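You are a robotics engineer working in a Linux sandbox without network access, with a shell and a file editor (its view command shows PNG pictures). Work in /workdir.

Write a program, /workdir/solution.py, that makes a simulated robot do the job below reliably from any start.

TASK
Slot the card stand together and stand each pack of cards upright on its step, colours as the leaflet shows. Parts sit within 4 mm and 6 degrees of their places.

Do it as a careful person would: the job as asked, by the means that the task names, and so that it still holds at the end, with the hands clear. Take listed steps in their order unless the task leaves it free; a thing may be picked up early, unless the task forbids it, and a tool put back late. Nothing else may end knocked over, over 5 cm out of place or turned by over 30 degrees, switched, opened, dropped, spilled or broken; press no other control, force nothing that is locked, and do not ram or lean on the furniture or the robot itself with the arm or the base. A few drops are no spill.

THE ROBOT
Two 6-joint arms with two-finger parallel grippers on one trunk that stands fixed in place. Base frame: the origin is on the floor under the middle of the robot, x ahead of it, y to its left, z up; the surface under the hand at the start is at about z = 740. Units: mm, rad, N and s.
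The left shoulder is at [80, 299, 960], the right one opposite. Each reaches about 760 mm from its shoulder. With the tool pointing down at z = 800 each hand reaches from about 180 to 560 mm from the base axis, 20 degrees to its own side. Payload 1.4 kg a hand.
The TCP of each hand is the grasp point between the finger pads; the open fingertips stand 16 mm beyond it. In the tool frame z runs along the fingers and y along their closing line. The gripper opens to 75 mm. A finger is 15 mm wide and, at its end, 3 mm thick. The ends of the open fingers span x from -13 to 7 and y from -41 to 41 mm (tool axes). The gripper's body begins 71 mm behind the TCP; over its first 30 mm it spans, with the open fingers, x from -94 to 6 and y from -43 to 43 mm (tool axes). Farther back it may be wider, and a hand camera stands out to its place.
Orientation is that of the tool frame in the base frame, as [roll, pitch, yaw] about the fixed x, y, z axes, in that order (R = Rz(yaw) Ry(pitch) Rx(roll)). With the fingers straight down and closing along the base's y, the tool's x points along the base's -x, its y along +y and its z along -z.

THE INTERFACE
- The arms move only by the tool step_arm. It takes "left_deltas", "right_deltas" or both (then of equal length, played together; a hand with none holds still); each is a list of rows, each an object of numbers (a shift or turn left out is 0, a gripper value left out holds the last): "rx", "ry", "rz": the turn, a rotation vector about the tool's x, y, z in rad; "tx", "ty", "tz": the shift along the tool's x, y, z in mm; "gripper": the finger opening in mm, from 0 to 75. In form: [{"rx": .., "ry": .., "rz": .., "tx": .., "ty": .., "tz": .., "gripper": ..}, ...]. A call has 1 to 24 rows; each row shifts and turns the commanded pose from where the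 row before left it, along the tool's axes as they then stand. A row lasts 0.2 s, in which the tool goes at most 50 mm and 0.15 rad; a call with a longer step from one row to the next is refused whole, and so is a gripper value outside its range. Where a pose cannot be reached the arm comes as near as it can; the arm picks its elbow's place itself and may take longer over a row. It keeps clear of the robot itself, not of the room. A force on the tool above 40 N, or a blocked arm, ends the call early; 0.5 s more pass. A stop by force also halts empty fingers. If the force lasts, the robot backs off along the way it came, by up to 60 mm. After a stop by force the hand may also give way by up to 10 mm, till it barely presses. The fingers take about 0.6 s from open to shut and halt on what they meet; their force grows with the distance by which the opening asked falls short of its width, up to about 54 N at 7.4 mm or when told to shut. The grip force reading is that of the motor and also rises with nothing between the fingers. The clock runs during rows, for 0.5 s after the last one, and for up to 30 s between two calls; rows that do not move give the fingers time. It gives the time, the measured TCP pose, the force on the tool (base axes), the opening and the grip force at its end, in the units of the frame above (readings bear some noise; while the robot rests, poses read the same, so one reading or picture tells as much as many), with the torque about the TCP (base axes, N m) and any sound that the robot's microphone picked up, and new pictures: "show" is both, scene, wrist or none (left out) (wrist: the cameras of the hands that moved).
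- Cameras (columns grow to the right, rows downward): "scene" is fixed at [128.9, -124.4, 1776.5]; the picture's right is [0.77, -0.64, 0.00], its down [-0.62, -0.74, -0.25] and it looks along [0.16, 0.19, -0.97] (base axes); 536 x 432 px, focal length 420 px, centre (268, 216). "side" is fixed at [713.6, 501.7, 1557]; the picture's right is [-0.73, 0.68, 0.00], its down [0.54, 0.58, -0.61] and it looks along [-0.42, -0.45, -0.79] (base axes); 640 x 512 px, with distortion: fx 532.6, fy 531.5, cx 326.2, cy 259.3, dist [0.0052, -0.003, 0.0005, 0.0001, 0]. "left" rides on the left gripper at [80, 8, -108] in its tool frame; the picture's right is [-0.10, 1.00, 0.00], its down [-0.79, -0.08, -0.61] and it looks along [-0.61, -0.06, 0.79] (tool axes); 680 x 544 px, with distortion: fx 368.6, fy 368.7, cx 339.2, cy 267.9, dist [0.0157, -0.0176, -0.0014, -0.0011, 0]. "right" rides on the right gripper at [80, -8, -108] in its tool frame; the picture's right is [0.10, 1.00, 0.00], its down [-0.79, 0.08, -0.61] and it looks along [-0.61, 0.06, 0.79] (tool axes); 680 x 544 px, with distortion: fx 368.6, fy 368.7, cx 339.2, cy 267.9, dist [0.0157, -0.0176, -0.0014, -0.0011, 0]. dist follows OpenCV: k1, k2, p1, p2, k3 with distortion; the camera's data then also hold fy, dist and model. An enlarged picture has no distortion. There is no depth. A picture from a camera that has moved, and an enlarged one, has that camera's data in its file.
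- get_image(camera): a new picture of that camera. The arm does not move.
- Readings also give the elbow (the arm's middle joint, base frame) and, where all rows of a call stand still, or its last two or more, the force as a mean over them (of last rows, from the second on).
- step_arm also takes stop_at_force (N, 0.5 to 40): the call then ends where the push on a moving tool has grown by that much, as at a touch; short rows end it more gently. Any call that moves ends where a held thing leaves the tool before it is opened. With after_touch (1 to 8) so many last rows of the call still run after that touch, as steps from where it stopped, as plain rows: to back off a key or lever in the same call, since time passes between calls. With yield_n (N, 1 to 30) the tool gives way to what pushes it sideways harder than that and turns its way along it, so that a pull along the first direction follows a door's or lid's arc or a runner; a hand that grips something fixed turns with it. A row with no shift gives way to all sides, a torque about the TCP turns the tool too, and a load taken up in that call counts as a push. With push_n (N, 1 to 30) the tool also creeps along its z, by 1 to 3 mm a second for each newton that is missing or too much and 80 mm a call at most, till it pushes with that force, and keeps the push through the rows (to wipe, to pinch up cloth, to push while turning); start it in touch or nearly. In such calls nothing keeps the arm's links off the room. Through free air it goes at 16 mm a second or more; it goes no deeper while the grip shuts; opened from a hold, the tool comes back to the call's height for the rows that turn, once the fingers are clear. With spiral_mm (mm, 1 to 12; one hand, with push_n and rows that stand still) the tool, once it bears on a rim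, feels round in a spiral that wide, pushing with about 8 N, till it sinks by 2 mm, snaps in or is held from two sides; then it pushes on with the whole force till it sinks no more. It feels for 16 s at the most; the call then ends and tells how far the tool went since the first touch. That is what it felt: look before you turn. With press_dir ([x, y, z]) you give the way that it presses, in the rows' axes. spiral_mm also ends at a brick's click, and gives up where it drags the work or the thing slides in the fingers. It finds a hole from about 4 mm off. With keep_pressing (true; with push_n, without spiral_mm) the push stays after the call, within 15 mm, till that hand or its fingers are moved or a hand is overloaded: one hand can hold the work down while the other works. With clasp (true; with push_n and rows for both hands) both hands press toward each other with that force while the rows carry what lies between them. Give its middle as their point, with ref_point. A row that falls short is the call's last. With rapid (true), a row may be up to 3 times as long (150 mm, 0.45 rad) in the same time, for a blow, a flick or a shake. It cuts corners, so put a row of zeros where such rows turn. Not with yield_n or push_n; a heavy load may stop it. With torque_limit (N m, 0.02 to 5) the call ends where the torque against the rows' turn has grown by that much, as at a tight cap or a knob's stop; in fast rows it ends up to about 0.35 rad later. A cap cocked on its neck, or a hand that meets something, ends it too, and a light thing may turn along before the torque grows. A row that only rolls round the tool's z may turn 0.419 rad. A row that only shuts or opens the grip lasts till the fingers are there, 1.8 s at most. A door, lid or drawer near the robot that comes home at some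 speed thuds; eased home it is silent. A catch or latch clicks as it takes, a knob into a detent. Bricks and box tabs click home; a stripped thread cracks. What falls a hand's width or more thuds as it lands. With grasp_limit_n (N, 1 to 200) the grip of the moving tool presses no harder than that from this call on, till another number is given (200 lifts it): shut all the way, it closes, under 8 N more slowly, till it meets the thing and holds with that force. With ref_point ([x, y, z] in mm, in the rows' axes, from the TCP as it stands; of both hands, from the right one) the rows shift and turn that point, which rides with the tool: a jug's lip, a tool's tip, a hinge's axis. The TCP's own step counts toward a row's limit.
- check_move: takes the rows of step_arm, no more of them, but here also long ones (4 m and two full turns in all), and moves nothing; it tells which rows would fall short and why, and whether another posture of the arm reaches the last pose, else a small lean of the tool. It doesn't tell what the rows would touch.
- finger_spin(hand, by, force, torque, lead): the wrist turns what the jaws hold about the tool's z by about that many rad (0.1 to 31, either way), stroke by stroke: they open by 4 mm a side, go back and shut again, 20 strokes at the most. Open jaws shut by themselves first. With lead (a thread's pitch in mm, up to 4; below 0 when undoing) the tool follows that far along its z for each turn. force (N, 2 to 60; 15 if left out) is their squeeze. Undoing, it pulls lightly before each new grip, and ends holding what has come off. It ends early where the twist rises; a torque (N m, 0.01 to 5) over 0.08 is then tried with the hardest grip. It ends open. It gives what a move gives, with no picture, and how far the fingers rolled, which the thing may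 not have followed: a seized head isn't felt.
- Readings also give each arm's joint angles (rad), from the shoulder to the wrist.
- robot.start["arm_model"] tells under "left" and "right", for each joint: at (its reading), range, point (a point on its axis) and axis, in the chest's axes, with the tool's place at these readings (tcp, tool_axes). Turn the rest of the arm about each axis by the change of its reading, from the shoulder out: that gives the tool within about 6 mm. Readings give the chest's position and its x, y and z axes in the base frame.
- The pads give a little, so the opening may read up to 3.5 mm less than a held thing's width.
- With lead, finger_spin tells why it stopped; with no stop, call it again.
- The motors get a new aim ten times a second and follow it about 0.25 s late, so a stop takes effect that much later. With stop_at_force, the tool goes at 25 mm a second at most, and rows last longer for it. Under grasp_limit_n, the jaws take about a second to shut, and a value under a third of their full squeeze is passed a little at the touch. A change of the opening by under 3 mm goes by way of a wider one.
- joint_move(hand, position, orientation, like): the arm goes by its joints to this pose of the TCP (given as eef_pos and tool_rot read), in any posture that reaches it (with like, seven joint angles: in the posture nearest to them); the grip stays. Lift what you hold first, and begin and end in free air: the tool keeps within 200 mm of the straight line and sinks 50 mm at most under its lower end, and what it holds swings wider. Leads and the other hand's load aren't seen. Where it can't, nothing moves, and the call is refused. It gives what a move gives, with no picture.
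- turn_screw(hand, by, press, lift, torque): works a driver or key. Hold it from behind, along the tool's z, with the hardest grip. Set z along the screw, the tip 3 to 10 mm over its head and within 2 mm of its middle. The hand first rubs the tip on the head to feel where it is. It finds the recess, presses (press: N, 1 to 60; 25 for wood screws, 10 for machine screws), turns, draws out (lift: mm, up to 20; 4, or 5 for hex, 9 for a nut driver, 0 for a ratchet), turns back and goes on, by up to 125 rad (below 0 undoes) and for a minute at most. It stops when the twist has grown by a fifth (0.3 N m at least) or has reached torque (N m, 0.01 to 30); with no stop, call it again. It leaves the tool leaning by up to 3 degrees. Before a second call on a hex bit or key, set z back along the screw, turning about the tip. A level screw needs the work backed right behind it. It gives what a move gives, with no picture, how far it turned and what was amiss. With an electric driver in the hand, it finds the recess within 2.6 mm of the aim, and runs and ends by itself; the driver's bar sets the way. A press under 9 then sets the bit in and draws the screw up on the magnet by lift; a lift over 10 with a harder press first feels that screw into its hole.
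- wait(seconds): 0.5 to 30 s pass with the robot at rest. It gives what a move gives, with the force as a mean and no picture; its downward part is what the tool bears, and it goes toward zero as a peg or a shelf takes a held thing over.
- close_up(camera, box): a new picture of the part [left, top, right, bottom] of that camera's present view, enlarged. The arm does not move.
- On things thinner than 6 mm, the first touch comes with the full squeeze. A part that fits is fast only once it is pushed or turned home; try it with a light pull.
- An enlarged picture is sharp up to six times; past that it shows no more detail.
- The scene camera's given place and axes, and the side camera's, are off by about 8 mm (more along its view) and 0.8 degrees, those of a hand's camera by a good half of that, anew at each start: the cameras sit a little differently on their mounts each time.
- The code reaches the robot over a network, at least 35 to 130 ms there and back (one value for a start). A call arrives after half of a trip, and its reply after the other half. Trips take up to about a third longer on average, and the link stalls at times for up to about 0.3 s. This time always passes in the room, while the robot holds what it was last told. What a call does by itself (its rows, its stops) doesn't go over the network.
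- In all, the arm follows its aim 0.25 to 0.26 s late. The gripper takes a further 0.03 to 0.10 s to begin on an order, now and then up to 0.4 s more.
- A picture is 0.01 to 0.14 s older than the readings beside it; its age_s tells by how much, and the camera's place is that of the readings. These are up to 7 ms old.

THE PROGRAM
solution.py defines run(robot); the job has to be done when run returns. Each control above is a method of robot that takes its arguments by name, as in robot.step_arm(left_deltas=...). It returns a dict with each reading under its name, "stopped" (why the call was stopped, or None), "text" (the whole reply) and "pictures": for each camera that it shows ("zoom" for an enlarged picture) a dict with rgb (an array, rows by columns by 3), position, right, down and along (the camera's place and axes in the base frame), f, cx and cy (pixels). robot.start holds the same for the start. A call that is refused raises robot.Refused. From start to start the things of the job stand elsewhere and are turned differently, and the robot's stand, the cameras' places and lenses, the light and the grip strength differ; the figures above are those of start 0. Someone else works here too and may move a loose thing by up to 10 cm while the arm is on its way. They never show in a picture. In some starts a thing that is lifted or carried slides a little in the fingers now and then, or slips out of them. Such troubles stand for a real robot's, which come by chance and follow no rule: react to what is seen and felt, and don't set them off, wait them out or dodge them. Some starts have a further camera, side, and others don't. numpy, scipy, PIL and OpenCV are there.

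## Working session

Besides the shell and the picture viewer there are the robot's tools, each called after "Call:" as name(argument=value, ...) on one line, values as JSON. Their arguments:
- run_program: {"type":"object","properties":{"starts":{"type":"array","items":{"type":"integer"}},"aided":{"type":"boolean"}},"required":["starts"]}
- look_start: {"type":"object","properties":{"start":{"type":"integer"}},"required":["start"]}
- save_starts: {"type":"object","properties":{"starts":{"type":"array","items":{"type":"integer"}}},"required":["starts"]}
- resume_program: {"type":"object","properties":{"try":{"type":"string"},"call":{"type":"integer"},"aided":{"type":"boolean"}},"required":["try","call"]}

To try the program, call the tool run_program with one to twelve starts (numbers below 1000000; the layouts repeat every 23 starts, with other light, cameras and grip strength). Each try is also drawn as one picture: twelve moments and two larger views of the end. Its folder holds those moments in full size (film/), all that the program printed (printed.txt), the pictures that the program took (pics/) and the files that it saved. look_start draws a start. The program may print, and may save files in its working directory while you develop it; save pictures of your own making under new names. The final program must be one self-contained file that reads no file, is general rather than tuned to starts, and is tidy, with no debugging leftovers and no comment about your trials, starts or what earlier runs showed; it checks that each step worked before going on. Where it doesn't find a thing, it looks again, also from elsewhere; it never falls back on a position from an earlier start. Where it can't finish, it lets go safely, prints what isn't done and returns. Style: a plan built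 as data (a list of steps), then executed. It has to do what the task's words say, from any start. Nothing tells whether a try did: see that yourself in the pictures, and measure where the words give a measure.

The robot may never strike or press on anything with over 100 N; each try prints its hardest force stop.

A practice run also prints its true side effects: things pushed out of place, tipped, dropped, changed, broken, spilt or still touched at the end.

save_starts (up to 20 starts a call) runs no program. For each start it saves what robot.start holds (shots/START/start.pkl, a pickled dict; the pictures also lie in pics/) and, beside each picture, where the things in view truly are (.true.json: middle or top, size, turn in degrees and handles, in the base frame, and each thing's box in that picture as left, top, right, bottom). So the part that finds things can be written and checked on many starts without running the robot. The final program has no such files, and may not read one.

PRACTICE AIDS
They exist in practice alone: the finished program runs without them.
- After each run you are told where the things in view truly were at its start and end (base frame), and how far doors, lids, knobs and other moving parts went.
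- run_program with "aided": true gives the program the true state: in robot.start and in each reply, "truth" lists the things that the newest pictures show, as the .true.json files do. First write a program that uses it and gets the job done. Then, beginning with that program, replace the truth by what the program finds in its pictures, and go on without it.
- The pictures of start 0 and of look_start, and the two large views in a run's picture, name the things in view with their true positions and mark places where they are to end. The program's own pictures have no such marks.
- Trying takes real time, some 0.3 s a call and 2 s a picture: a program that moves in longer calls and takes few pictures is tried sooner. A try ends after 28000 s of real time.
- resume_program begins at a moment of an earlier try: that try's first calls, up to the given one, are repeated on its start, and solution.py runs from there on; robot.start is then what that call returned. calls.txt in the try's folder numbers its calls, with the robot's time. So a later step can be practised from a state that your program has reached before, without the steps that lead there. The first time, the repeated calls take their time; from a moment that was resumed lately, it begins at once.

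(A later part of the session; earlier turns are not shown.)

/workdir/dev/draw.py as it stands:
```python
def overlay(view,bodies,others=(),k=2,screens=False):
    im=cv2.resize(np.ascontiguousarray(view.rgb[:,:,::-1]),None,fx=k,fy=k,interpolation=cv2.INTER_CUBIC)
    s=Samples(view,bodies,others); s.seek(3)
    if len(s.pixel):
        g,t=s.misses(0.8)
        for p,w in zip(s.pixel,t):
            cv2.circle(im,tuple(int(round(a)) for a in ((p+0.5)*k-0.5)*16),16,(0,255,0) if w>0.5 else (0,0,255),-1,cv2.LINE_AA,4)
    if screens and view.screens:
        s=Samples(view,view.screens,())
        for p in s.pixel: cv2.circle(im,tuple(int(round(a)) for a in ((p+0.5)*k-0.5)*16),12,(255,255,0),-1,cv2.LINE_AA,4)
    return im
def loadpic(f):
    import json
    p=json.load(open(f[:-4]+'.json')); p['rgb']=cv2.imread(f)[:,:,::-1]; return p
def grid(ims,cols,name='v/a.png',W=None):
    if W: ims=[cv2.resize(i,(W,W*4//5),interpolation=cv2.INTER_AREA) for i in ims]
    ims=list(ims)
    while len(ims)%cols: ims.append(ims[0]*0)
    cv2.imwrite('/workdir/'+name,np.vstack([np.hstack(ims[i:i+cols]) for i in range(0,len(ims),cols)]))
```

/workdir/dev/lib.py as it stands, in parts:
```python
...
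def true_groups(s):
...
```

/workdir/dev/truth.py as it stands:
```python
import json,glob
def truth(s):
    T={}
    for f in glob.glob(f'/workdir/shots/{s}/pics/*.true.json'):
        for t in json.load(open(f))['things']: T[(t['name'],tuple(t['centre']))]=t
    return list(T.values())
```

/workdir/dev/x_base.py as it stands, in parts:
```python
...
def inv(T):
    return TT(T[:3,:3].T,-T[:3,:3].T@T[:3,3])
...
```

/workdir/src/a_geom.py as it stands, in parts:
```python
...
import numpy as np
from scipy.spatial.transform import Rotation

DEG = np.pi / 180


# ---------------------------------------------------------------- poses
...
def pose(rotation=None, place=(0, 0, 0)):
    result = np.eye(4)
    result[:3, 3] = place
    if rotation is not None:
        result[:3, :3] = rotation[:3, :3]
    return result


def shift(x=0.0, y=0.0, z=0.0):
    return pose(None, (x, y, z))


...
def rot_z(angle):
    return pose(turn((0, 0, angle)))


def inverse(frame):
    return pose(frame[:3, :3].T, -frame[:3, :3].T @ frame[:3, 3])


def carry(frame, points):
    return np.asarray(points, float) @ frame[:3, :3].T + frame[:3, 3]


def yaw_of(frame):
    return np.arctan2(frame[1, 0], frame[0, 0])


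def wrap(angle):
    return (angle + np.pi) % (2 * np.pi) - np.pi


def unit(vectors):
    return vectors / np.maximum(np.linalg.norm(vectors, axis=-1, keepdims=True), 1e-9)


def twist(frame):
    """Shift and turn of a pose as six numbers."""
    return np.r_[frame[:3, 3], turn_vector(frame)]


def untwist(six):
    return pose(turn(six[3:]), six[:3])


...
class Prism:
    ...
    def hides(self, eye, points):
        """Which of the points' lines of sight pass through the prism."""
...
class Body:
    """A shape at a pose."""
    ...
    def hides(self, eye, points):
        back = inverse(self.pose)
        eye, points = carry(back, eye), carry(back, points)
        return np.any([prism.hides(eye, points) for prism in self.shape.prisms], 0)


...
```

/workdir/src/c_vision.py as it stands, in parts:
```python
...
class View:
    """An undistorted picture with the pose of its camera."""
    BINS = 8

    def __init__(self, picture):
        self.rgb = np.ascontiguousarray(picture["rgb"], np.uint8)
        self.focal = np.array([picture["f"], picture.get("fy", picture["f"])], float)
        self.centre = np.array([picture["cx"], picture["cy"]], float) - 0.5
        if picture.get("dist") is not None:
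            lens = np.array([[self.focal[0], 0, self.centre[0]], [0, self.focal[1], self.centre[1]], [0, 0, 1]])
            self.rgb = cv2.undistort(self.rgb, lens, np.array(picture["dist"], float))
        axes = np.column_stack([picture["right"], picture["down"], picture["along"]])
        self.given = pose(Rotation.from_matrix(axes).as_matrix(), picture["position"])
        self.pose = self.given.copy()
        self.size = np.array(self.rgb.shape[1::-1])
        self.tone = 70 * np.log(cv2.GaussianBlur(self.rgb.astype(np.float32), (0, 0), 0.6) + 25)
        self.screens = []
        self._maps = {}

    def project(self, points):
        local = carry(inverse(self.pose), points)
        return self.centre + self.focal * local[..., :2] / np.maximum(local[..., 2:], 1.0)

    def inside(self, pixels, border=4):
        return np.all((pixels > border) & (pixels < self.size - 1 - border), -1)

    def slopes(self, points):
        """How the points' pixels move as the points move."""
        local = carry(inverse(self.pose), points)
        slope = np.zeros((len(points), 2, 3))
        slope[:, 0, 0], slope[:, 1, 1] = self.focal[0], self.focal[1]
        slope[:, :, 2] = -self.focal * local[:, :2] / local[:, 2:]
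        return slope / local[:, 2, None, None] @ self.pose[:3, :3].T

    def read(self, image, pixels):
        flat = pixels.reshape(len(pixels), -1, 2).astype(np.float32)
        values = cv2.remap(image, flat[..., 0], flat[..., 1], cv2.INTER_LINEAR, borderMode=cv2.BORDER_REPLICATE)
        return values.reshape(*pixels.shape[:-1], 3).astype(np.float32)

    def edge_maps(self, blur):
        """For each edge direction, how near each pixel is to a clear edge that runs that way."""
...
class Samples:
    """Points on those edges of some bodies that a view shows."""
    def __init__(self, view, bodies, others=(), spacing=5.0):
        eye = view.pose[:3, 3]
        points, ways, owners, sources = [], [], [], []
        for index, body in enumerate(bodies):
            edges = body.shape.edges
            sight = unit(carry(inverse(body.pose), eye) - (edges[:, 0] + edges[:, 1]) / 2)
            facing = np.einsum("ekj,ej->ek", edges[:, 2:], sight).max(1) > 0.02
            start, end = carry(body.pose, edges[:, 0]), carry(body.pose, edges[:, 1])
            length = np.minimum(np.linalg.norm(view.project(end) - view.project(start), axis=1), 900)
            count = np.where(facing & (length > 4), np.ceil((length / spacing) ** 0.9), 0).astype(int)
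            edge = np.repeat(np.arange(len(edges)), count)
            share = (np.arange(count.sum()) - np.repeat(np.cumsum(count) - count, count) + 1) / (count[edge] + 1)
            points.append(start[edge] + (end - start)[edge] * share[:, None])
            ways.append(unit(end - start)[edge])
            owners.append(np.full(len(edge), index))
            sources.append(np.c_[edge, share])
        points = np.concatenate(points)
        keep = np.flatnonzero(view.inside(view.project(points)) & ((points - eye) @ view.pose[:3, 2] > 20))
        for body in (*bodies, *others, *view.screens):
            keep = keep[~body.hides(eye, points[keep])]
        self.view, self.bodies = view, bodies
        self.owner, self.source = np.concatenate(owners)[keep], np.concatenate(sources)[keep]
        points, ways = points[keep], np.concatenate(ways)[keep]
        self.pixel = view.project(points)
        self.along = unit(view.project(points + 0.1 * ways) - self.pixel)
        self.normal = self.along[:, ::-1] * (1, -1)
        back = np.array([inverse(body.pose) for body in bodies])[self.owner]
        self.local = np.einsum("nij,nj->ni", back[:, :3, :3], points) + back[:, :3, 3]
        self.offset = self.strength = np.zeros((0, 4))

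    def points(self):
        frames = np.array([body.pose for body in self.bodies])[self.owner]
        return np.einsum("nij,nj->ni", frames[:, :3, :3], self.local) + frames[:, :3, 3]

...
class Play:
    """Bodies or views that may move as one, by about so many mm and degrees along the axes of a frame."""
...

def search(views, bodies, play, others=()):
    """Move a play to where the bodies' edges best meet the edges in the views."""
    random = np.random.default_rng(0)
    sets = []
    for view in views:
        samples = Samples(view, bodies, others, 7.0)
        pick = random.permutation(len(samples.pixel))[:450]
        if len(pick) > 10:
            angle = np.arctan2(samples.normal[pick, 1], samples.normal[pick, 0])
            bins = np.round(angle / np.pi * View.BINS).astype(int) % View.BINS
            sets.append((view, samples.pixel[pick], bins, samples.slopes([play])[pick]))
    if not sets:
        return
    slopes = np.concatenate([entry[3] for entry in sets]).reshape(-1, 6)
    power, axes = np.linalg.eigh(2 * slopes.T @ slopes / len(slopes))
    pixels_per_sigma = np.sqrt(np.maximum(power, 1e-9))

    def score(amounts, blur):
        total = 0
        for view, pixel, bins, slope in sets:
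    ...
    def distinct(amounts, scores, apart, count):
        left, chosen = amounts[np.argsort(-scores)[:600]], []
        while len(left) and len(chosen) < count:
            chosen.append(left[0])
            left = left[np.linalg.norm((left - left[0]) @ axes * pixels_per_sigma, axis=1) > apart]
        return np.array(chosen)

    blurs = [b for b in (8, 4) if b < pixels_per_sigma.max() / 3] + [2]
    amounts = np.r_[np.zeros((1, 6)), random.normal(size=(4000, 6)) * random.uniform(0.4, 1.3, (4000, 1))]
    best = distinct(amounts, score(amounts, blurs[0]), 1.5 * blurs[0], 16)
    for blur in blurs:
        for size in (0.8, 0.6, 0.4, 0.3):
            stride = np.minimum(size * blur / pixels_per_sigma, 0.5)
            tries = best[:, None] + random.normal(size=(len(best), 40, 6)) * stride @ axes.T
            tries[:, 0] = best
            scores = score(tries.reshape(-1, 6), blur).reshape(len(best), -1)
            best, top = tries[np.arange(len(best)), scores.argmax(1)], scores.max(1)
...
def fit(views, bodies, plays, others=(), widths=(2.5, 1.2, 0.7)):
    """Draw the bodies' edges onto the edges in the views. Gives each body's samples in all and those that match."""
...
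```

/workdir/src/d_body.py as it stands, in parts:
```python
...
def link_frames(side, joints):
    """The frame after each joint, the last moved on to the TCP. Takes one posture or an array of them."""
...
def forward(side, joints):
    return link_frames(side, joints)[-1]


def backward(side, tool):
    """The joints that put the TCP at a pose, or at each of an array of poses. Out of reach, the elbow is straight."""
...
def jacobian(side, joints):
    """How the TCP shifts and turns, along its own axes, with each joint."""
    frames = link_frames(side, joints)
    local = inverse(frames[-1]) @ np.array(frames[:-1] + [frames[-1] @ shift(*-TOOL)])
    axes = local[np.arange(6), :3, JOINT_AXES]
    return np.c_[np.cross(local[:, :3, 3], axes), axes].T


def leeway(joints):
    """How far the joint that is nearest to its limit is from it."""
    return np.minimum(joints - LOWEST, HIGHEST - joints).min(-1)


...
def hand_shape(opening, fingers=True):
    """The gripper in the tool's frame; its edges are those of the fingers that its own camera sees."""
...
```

```bash
cd /workdir; cat > src/e_arm.py <<'EOF'


# ---------------------------------------------------------------- cameras and arms

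class Trouble(Exception):
    """A step did not go as planned."""


class Camera:
    """One of the robot's cameras. Its pose is the best guess of where it truly is."""

    def __init__(self, robot, name):
        self.robot, self.name = robot, name
        self.whole = View(robot.start["pictures"][name])
        self.pose = self.whole.given.copy()

    def look(self, points=None, border=12):
        """A new picture, enlarged round the points if there are any."""
        self.whole.pose, size = self.pose, self.whole.size
        share = 1.0
        if points is not None:
            pixels = np.clip(self.whole.project(points), 0, size)
            low, high = pixels.min(0) - border, pixels.max(0) + border
            share = max(((high - low) / size).max(), 0.17)
        if share > 0.85:
            view = View(self.robot.get_image(camera=self.name)["pictures"][self.name])
        else:
            first = np.clip((low + high - share * size) / 2, 0, (1 - share) * size)
            frame = [int(value) for value in (*first, *(first + share * size))]
            view = View(self.robot.close_up(camera=self.name, box=frame)["pictures"]["zoom"])
        view.pose = self.pose.copy()
        return view


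class Calibration:
    """How far the tool truly lies from its reading: a Gaussian process over postures, taught by the hand's camera."""
    JOINT_OFFSETS = np.array([1.0, 1.0, 1.0, 2.2, 2.2, 2.2]) * DEG
    JOINT_GIVE = np.array([0.3, 0.5, 0.5, 0.8, 0.8, 0.5]) * DEG
    WORLD = np.array([12, 12, 3, 0.3 * DEG, 0.3 * DEG, 0.8 * DEG])
    MOUNT = np.array([1.5, 1.5, 1.5, 0.4 * DEG, 0.4 * DEG, 0.4 * DEG])
    NOISE = np.array([1.5, 1.5, 1.0, 0.25 * DEG, 0.25 * DEG, 0.25 * DEG])

    def __init__(self, side):
        self.side, self.marks = side, []

    def causes(self, joints):
        frame, moves = shift(-450, 0, -TABLE) @ forward(self.side, joints), jacobian(self.side, joints)
        back = frame[:3, :3].T
        world = np.block([[back, back @ np.cross(np.eye(3), frame[:3, 3]).T], [0 * back, back]])
        return joints, np.c_[moves * self.JOINT_OFFSETS, world * self.WORLD, np.diag(self.MOUNT)], moves * self.JOINT_GIVE

    @staticmethod
    def kinship(one, other):
        return one[1] @ other[1].T + np.exp(-np.sum((one[0] - other[0]) ** 2)) * one[2] @ other[2].T

    def learn(self, joints, error, doubt):
        self.marks = [mark for mark in self.marks if np.linalg.norm(mark[0][0] - joints) > 0.1]
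        self.marks.append((self.causes(joints), error, self.NOISE + 2 * doubt))
        causes, errors, noises = zip(*self.marks)
        self.weights = np.linalg.inv(np.block([[self.kinship(a, b) for b in causes] for a in causes])
                                     + np.diag(np.ravel(noises) ** 2))
        self.errors = np.ravel(errors)

    def guess(self, joints):
        """The likeliest error at a posture, along the tool's axes, and the doubt about it."""
        here = self.causes(joints)
        spread = self.kinship(here, here)
        if not self.marks:
            return np.zeros(6), np.sqrt(np.diag(spread))
        links = np.hstack([self.kinship(here, mark[0]) for mark in self.marks])
        return links @ self.weights @ self.errors, np.sqrt(np.diag(spread - links @ self.weights @ links.T))


class Arm:
    """One arm. Postures are in the terms of its readings; tool poses are where the tool truly is."""
    STICTION = np.array([0.007, 0.024, -0.012, -0.013, 0.013, 0.011])
    STRIDE, SWING, ROWS = 36.0, 0.13, 24
    ROOM = 32.0

    def __init__(self, robot, name):
        self.robot, self.name, self.side = robot, name, 1 if name == "left" else -1
        self.note(robot.start)
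        self.aim, self.sag = self.joints.copy(), np.zeros(6)
        self.camera = Camera(robot, name)
        self.mount = inverse(forward(self.side, self.joints)) @ self.camera.pose
        self.calibration, self.residue = Calibration(self.side), np.eye(4)
        self.held, self.hold = None, None

    def note(self, reply):
        axes = Rotation.from_euler("xyz", reply[self.name + "_tool_rot"]).as_matrix()
        self.joints = backward(self.side, pose(axes, reply[self.name + "_eef_pos"]))
        self.opening = float(reply[self.name + "_grip_width"])
        self.force = np.array(reply[self.name + "_contact_force"])

    def correction(self, joints):
        return untwist(self.calibration.guess(joints)[0]) @ self.residue

    def tool(self):
        return forward(self.side, self.joints) @ self.correction(self.joints)

    def posture(self, tool):
        joints = backward(self.side, tool)
        for _ in range(3):
            joints = backward(self.side, tool @ inverse(self.correction(joints)))
        return joints

    def saw_itself(self, view, doubt):
        """Take in where a fitted view of the hand's camera shows the tool to be."""
        error = inverse(forward(self.side, self.joints)) @ view.pose @ inverse(self.mount)
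        self.calibration.learn(self.joints, twist(error), doubt)
        self.residue = inverse(untwist(self.calibration.guess(self.joints)[0])) @ error

    def look(self, points=None, border=12):
        self.camera.pose = self.tool() @ self.mount
        view = self.camera.look(points, border)
        view.riders = [Body("hand", hand_shape(round(self.opening) + grow), inverse(self.mount) @ shift(z=2))
                       for grow in (-3, 3)]
        return view

    def bodies(self, tool=None):
        """The links and the hand, with the tool where it is or at another pose."""
        frames = link_frames(self.side, backward(self.side, self.tool() if tool is None else tool))
        return [Body("link", shape, frames[k]) for k, shape in (*LINKS.items(), (5, hand_shape(round(self.opening))))]

    def room(self, tools, bodies, opening=None, load=None):
        """The distance from the bodies to the arm, and to a load (studs in the tool's frame), at each tool pose."""
        frames = link_frames(self.side, backward(self.side, np.asarray(tools)))
        hand = hand_shape(round(self.opening if opening is None else opening))
        parts = [(k, LINKS[k].studs) for k in (2, 3, 5)] + [(5, hand.studs)] + ([] if load is None else [(5, load)])
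        return room(np.concatenate([spread(frames[k], studs) for k, studs in parts], -2), bodies)

    def run(self, postures, opening=None):
        """Send the arm through the postures."""
        rows, last = [], self.aim
        for aim in np.clip(np.array(postures) - self.sag, LOWEST - 0.04, HIGHEST):
            for count in range(1, 200):
                frames = forward(self.side, np.linspace(last, aim, count + 1))
                steps = np.array([twist(inverse(a) @ b) for a, b in zip(frames, frames[1:])])
                if np.all(np.linalg.norm(steps.reshape(-1, 2, 3), axis=2) < (self.STRIDE, self.SWING)):
                    break
            rows += [dict(zip(("tx", "ty", "tz", "rx", "ry", "rz"), map(float, step))) for step in steps]
            last = aim
        if opening is not None:
            rows[0]["gripper"] = float(opening)
        for first in range(0, len(rows), self.ROWS):
            reply = self.robot.step_arm(**{self.name + "_deltas": rows[first:first + self.ROWS]})
            self.note(reply)
            if self.held:
                self.held.pose = self.tool() @ self.hold
            if reply["stopped"] or "out of reach" in reply["text"]:
                self.aim = self.joints - self.sag
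                raise Trouble(f"the {self.name} arm stopped: {reply['stopped'] or 'out of reach'}")
        self.aim = last

    def grip(self, opening):
        self.run([self.aim + self.sag] * 3, opening)

    def shake(self, postures, sizes):
        """Go through the postures with a fine tremor, which keeps the joints from sticking."""
        beats = np.broadcast_to(sizes, len(postures)) * (-1) ** np.arange(len(postures))
        self.run([*(np.array(postures) + beats[:, None] * self.STICTION), postures[-1]])

    def line(self, tool, stride):
        """Postures along the straight way from the present aim to a tool pose."""
        start, end = forward(self.side, self.aim + self.sag), forward(self.side, self.posture(tool))
        way = twist(inverse(start) @ end)
        count = int(max(np.linalg.norm(way[:3]), 150 * np.linalg.norm(way[3:])) / stride) + 1
        return [backward(self.side, start @ untwist(way * k / count)) for k in range(1, count + 1)]

    def glide(self, tool, stride=2.5, tremor=1.2):
        self.shake(self.line(tool, stride), tremor)

    def settle(self, tool, within=1.0, tries=4):
        """Come to rest at a tool pose nearby, in free air, and learn how far the joints sag there."""
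        goal = self.posture(tool)
        for _ in range(tries):
            way = self.line(tool, 4.0)
            self.shake(way + [goal] * 21, np.r_[np.full(len(way), 1.4), np.linspace(1.4, 0.2, 21)])
            miss = twist(inverse(forward(self.side, goal)) @ forward(self.side, self.joints))
            miss = np.linalg.norm(miss[:3]) + 40 * np.linalg.norm(miss[3:])
            self.sag = self.sag + (self.joints - goal) * np.interp(miss, (1.0, 4.0), (0.35, 1.0))
            log('   settle', self.name, round(miss, 2), 'sag', self.sag * 1000)  #D
            if miss < within:
                break

    def travel(self, tool, bodies, opening=None):
        """Go to a tool pose by the shortest way that keeps clear of the bodies."""
        self.residue = np.eye(4)
        start, goal = self.joints, self.posture(tool)
        load = carry(self.hold, self.held.shape.studs) if self.held else None
        widest = max(self.opening, opening or 0)
        random = np.random.default_rng(1)
        stops = (start + random.uniform(0, 1, (300, 1)) * (goal - start)
                 + random.normal((0, -0.15, -0.05, 0, 0, 0), 0.25, (300, 6)) * random.uniform(0.2, 1.6, (300, 1)))
        stops = np.r_[[start, goal], stops[leeway(stops) > 0.08][:120]]
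        errors = np.array([self.calibration.guess(stop)[0] for stop in stops])

        def rooms(postures, shifts):
            return self.room(forward(self.side, postures) @ np.array(list(map(untwist, shifts))), bodies, widest, load)

        free = rooms(stops, errors)

        def clear(a, b):
            count = int(np.linalg.norm(stops[a] - stops[b]) / 0.06) + 3
            postures = np.linspace(stops[a], stops[b], count)
            near_ends = free[:2] - 4 + 60 * np.linalg.norm(postures[:, None] - stops[:2], axis=2)
            return np.all(rooms(postures, np.linspace(errors[a], errors[b], count)) >= np.minimum(near_ends.min(1), self.ROOM))

        usable = (free > self.ROOM) | (np.arange(len(stops)) < 2)
        lengths = (np.linalg.norm(stops[:, None] - stops, axis=2) + 0.1) * np.outer(usable, usable)
        passed = set()
        for _ in range(250):
            before, way = dijkstra(lengths, indices=1, return_predecessors=True)[1], [0]
            while way[-1] > 1 or len(way) == 1:
                way.append(before[way[-1]])
            if way[-1] < 0:
                break
            for leg in set(zip(way, way[1:])) - passed:
                if not clear(*leg):
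                    lengths[leg] = lengths[leg[::-1]] = 0
                    break
                passed.add(leg)
            else:
                log('   travel', self.name, 'via', len(way) - 2, 'checks', _, 'ends', free[:2], 'goal', goal)  #D
                corners = stops[way]
                ease = [goal + unit(corners[-2] - goal) * min(0.04, np.linalg.norm(corners[-2] - goal))]
                return self.run([*corners[1:-1], *ease, goal], opening)
        raise Trouble(f"no free way for the {self.name} arm")
EOF
python3 - <<'EOF'
s=open('/workdir/src/a_geom.py').read()
s=s.replace('from scipy.spatial.transform','from scipy.optimize import linear_sum_assignment\nfrom scipy.sparse.csgraph import dijkstra\nfrom scipy.spatial.transform')
s=s.replace('''def yaw_of''','''def spread(frames, points):
    """The points carried by each of an array of frames."""
    return points @ np.swapaxes(frames[..., :3, :3], -1, -2) + frames[..., None, :3, 3]


def yaw_of''')
open('/workdir/src/a_geom.py','w').write(s)
s=open('/workdir/src/c_vision.py').read()
s='\n\n'+s.rstrip('\n')+'\n'
s=s.replace('''    """An undistorted picture with the pose of its camera."""''','''    """An undistorted picture with the pose of its camera. Riders are bodies in the camera's frame that block it."""''')
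s=s.replace("self.screens = []","self.riders = []")
s=s.replace('''    def slopes(self, points):
        """How the points' pixels''','''    def shows(self, points, bodies):
        """The indices of those points that lie in the picture and that none of the bodies hides."""
        local = carry(inverse(self.pose), points)
        keep = np.flatnonzero(self.inside(self.project(points)) & (local[:, 2] > 20))
        for body in self.riders:
            keep = keep[~body.hides(np.zeros(3), local[keep])]
        for body in bodies:
            keep = keep[~body.hides(self.pose[:3, 3], points[keep])]
        return keep

    def slopes(self, points):
        """How the points' pixels''')
s=s.replace('''        keep = np.flatnonzero(view.inside(view.project(points)) & ((points - eye) @ view.pose[:3, 2] > 20))
        for body in (*bodies, *others, *view.screens):
            keep = keep[~body.hides(eye, points[keep])]
''','''        keep = view.shows(points, (*bodies, *others))
''')
s=s.replace('''def search(views, bodies, play, others=()):
    """Move a play to where the bodies' edges best meet the edges in the views."""
    random = np.random.default_rng(0)
    sets = []
    for view in views:
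        samples = Samples(view, bodies, others, 7.0)
        pick = random.permutation(len(samples.pixel))[:450]
        if len(pick) > 10:
            angle = np.arctan2(samples.normal[pick, 1], samples.normal[pick, 0])
            bins = np.round(angle / np.pi * View.BINS).astype(int) % View.BINS
            sets.append((view, samples.pixel[pick], bins, samples.slopes([play])[pick]))
''','''def sweep(view, bodies, others, xs, ys, yaws, count=6):
    """Try the bodies, as one, at every place and yaw on the table. Gives the likeliest moves, the best first."""
    places = np.stack(np.meshgrid(xs, ys, 0.0), -1).reshape(-1, 3)
    home = inverse(shift(*bodies[0].pose[:2, 3]) @ rot_z(yaw_of(bodies[0].pose)))
    middle, maps, scores = places.mean(0), view.edge_maps(3), []
    offsets = ((places - middle) @ view.pose[:3, :3]).astype(np.float32)
    for yaw in yaws:
        samples = Samples(view, [Body(b.name, b.shape, shift(*middle) @ rot_z(yaw) @ home @ b.pose) for b in bodies])
        pick = RANDOM.permutation(len(samples.pixel))[:160]
        x, y, z = carry(inverse(view.pose), samples.points()[pick]).astype(np.float32).T[:, None] + offsets.T[..., None]
        columns, rows = [np.clip(np.float32(c + 0.5) + np.float32(f) * along / z, 0, n - 1).astype(np.int32)
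                         for along, c, f, n in zip((x, y), view.centre, view.focal, view.size)]
        scores.append(maps[samples.bins[pick], rows, columns].sum(1) / max(len(pick), 40))
    scores, moves = np.array(scores), []
    for _ in range(count):
        turned, placed = np.unravel_index(scores.argmax(), scores.shape)
        moves.append(shift(*places[placed]) @ rot_z(yaws[turned]) @ home)
        scores[np.ix_(np.abs(yaws - yaws[turned]) < 0.2, np.linalg.norm(places - places[placed], axis=1) < 20)] = -1
    return moves


def search(views, bodies, play, others=()):
    """Move a play to where the bodies' edges best meet the edges in the views."""
    sets = []
    for view in views:
        samples = Samples(view, bodies, others, 7.0)
        pick = RANDOM.permutation(len(samples.pixel))[:450]
        if len(pick) > 10:
            sets.append((view, samples.pixel[pick], samples.bins[pick], samples.slopes([play])[pick]))
''').replace('def sweep(view, bodies, others, xs','def sweep(view, bodies, xs').replace('random.normal','RANDOM.normal').replace('random.uniform','RANDOM.uniform')
s=s.replace('''        back = np.array([inverse(body.pose)''','''        self.bins = np.round(np.arctan2(*self.normal.T[::-1]) / np.pi * View.BINS).astype(int) % View.BINS
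        back = np.array([inverse(body.pose)''')
open('/workdir/src/c_vision.py','w').write(s)
s=open('/workdir/src/a_geom.py').read()
s=s.replace('DEG = np.pi / 180\n','DEG = np.pi / 180\nRANDOM = np.random.default_rng(0)\n')
open('/workdir/src/a_geom.py','w').write(s)
s=open('/workdir/src/e_arm.py').read()
s=s.replace("        random = np.random.default_rng(1)\n","").replace('random.normal','RANDOM.normal').replace('random.uniform','RANDOM.uniform')
open('/workdir/src/e_arm.py','w').write(s)
EOF
cat > dev/t5.py <<'EOF'
exec(open('dev/lib.py').read())
R={'slat tray':(np.arange(280,640,8.),np.arange(-520,521,8.),np.arange(-44,45,4)*DEG),'stand':(np.arange(260,680,8.),np.arange(-350,351,8.),np.arange(-90,90,5)*DEG),'leaflet':(np.arange(480,880,8.),np.arange(-380,381,8.),np.arange(-36,37,3)*DEG)}
R['pack tray']=R['slat tray']
ims=[]
for s in range(0,32):
    d=start(s); v=View(d['pictures']['scene']); G=kit(); T=true_groups(s); t0=time.time(); o=[]
    for k,g in G.items():
        P0=[b.pose.copy() for b in g]; res=[]
        for m in sweep(v,g,*R[k],count=3):
            for b,p in zip(g,P0): b.pose=m@p
            fr=lambda: shift(*g[0].pose[:3,3])
            search([v],g,Play(g,fr(),(6,6,6),(.5,.5,3)))
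            r=sum(fit([v],g,[Play(g,fr(),(10,10,10),(1,1,5))]).values()); res.append((r[1]/max(r[0],1),r[0],[b.pose.copy() for b in g]))
        best=max(res,key=lambda r:r[0])
        for b,p in zip(g,best[2]): b.pose=p
        o.append('%s %s %s %.0f'%(k[:4],np.array([r[0] for r in res]),np.round((g[0].pose-T[k][0].pose)[:2,3]),wrap(yaw_of(g[0].pose)-yaw_of(T[k][0].pose))/DEG))
    print(s,' | '.join(o),'%.1f'%(time.time()-t0))
    if s in(1,6,12,14): ims.append(overlay(v,sum(G.values(),[])))
grid(ims,2,W=800)
EOF
sed -i 's/if screens and view.screens:/if False:/' dev/draw.py; OMP_NUM_THREADS=1 python3 dev/t5.py
```

```text
0 slat [0.75 0.56 0.67] [-8.  5.] 1 | pack [0.92 0.66 0.92] [-1.  7.] 1 | stan [0.92 0.82 0.73] [-3.  8.] -179 | leaf [0.91 0.93 0.93] [-7. 58.] 5 2.2
1 slat [0.89 0.56 0.89] [-4.  3.] -0 | pack [0.91 0.58 0.64] [-7.  1.] -1 | stan [0.94 0.72 0.72] [-6.  2.] 180 | leaf [0.92 0.91 0.92] [30. 24.] 14 2.3
2 slat [0.88 0.63 0.88] [-22.  15.] -0 | pack [0.94 0.94 0.64] [-27.  14.] -1 | stan [0.92 0.8  0.89] [-23.  14.] 180 | leaf [0.9  0.88 0.89] [-32.  -4.] 3 2.2
3 slat [0.87 0.86 0.65] [-2.  3.] 0 | pack [0.92 0.71 0.92] [-3.  2.] -0 | stan [0.94 0.73 0.99] [-1.  2.] -0 | leaf [0.93 0.93 0.91] [  1. -37.] 2 2.2
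4 slat [0.88 0.7  0.83] [ 27. -17.] -1 | pack [0.92 0.92 0.92] [ 24. -13.] -0 | stan [0.84 0.81 0.73] [ 27. -13.] 179 | leaf [0.88 0.88 0.89] [30. 59.] 7 2.1
5 slat [0.66 0.59 0.46] [-13.  -5.] -0 | pack [0.93 0.92 0.92] [-16.  -4.] 0 | stan [1.   0.58 0.78] [-14.  -5.] -0 | leaf [0.95 0.92 0.95] [17. -8.] 12 2.2
6 slat [0.74 0.53 0.6 ] [9. 4.] -1 | pack [0.92 0.93 0.92] [3. 4.] -1 | stan [0.75 0.56 0.69] [9. 2.] -0 | leaf [0.96 0.98 0.95] [ 5. 11.] -6 2.2
7 slat [0.89 0.7  0.67] [-14.  -5.] 0 | pack [0.92 0.92 0.9 ] [-9. -5.] 1 | stan [0.86 0.92 0.73] [ -7. 238.] 174 | leaf [0.92 0.93 0.9 ] [-11. -74.] 9 2.1
8 slat [0.93 0.93 0.65] [  3. -19.] 1 | pack [0.92 0.64 0.59] [  5. -19.] 0 | stan [0.97 0.96 0.76] [  4. -18.] 0 | leaf [0.94 0.96 0.94] [34. 55.] -2 2.1
9 slat [0.94 0.94 0.94] [  1. -26.] -0 | pack [0.94 0.94 0.93] [ -5. -25.] -1 | stan [0.93 0.82 0.93] [ -2. -26.] 179 | leaf [0.96 0.96 0.95] [36. 61.] -9 2.0
10 slat [0.88 0.61 0.63] [-12.  14.] 1 | pack [0.87 0.57 0.88] [-6. 14.] 1 | stan [0.93 0.69 0.67] [-8. 11.] -179 | leaf [0.92 0.92 0.62] [  2. -70.] 14 2.2
11 slat [0.86 0.64 0.86] [-8. 11.] 0 | pack [0.5  0.63 0.56] [-3. 13.] 1 | stan [0.85 0.65 0.72] [-3. 12.] 0 | leaf [0.92 0.91 0.91] [ 19. 102.] 3 2.2
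12 slat [0.93 0.59 0.66] [14. -3.] 0 | pack [0.9  0.9  0.61] [19. -2.] 0 | stan [0.93 0.79 0.81] [19. -3.] 180 | leaf [0.93 0.95 0.92] [51. 75.] -10 2.3
13 slat [0.93 0.92 0.73] [-3.  9.] 0 | pack [0.93 0.92 0.64] [ 1. 11.] 0 | stan [1.   0.86 1.  ] [3. 9.] 0 | leaf [0.94 0.94 0.93] [35. 69.] -13 2.1
14 slat [0.88 0.88 0.88] [ 8. -3.] -0 | pack [0.92 0.92 0.93] [10. -3.] 1 | stan [0.87 0.84 0.6 ] [ 42. 230.] -123 | leaf [0.94 0.94 0.94] [ 20. -88.] -6 2.1
15 slat [0.87 0.73 0.87] [-6. -7.] 0 | pack [0.63 0.78 0.49] [-3. -8.] 1 | stan [0.93 0.92 0.85] [-6. -8.] -180 | leaf [0.9  0.89 0.87] [ 16. 113.] -10 2.0
16 slat [0.89 0.9  0.6 ] [ 8. -6.] -1 | pack [0.91 0.91 0.68] [ 4. -7.] 0 | stan [0.91 0.87 0.86] [ 5. -8.] 180 | leaf [0.85 0.85 0.65] [20. 19.] 9 2.2
17 slat [0.87 0.68 0.6 ] [-23.  -1.] -1 | pack [0.93 0.69 0.93] [-28.   1.] -0 | stan [0.96 0.85 0.79] [-24.   2.] -1 | leaf [0.92 0.94 0.93] [ 16. -19.] -1 2.2
18 slat [0.9  0.72 0.89] [-11.   2.] -0 | pack [0.66 0.73 0.63] [-9.  1.] 0 | stan [0.9  0.78 0.84] [-10.   3.] -180 | leaf [0.89 0.9  0.62] [ 8. -5.] 14 2.2
19 slat [0.93 0.93 0.72] [-7.  4.] -0 | pack [0.91 0.62 0.91] [-8.  5.] -0 | stan [0.9  0.72 0.81] [-7.  6.] -1 | leaf [0.92 0.93 0.89] [ 32. -30.] 12 2.2
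20 slat [0.85 0.65 0.85] [  9. -18.] -0 | pack [0.89 0.69 0.9 ] [  9. -16.] 0 | stan [0.81 0.65 0.85] [ 10. -15.] -180 | leaf [0.94 0.95 0.93] [34. 49.] 18 2.2
21 slat [0.41 0.75 0.55] [-2.  6.] 0 | pack [0.93 0.67 0.93] [-4.  8.] -1 | stan [0.84 0.68 0.79] [-0.  9.] 180 | leaf [0.92 0.95 0.94] [44. 15.] 15 2.1
22 slat [0.88 0.64 0.56] [-3.  4.] -0 | pack [0.91 0.6  0.88] [-3.  5.] 0 | stan [0.77 0.67 0.75] [-6.  7.] -1 | leaf [0.96 0.95 0.95] [45. 49.] 0 2.2
23 slat [0.78 0.57 0.59] [-2. 18.] 0 | pack [0.88 0.88 0.54] [-6. 19.] -0 | stan [0.92 0.86 0.82] [-3. 18.] 179 | leaf [0.9  0.88 0.63] [-6. 67.] 4 2.1
24 slat [0.88 0.66 0.88] [11.  6.] -1 | pack [0.93 0.93 0.6 ] [1. 7.] -1 | stan [0.89 0.63 0.78] [5. 6.] 179 | leaf [0.92 0.92 0.61] [43. 20.] 14 2.2
25 slat [0.9  0.55 0.62] [-3. 15.] -0 | pack [0.89 0.52 0.65] [-4. 14.] -0 | stan [0.78 0.71 0.83] [ 12. 295.] -82 | leaf [0.93 0.92 0.93] [-6. -6.] 3 1.9
26 slat [0.52 0.63 0.66] [-3. 11.] 1 | pack [0.91 0.89 0.89] [ 2. 12.] 0 | stan [1.   0.75 0.84] [ 2. 12.] 0 | leaf [0.87 0.87 0.89] [  5. -26.] 3 2.1
27 slat [0.88 0.61 0.7 ] [-10.  -9.] 1 | pack [0.91 0.91 0.93] [-0. -9.] 2 | stan [0.93 0.71 0.72] [ -5. -10.] -180 | leaf [0.84 0.83 0.83] [-3. 72.] 7 1.9
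28 slat [0.86 0.65 0.5 ] [ 1. -3.] 0 | pack [0.93 0.71 0.92] [-1. -4.] 0 | stan [1.   0.7  0.61] [ 0. -4.] -0 | leaf [0.92 0.9  0.91] [32. -9.] 13 2.2
29 slat [0.88 0.58 0.47] [ -8. -10.] -1 | pack [0.89 0.89 0.88] [-16.  -9.] -1 | stan [1.   1.   0.87] [-13.  -9.] -0 | leaf [0.82 0.81 0.82] [-12.  -3.] -5 2.0
30 slat [0.87 0.66 0.88] [  9. -11.] 1 | pack [0.61 0.77 0.52] [18. -8.] 2 | stan [0.82 0.8  0.83] [ 15. 227.] 175 | leaf [0.96 0.95 0.65] [ 18. -80.] 9 2.2
31 slat [0.86 0.87 0.68] [-7.  0.] 0 | pack [0.93 0.92 0.66] [-4.  1.] 0 | stan [0.91 1.   0.67] [-4.  1.] 0 | leaf [0.89 0.89 0.89] [26. 74.] -2 2.1
```

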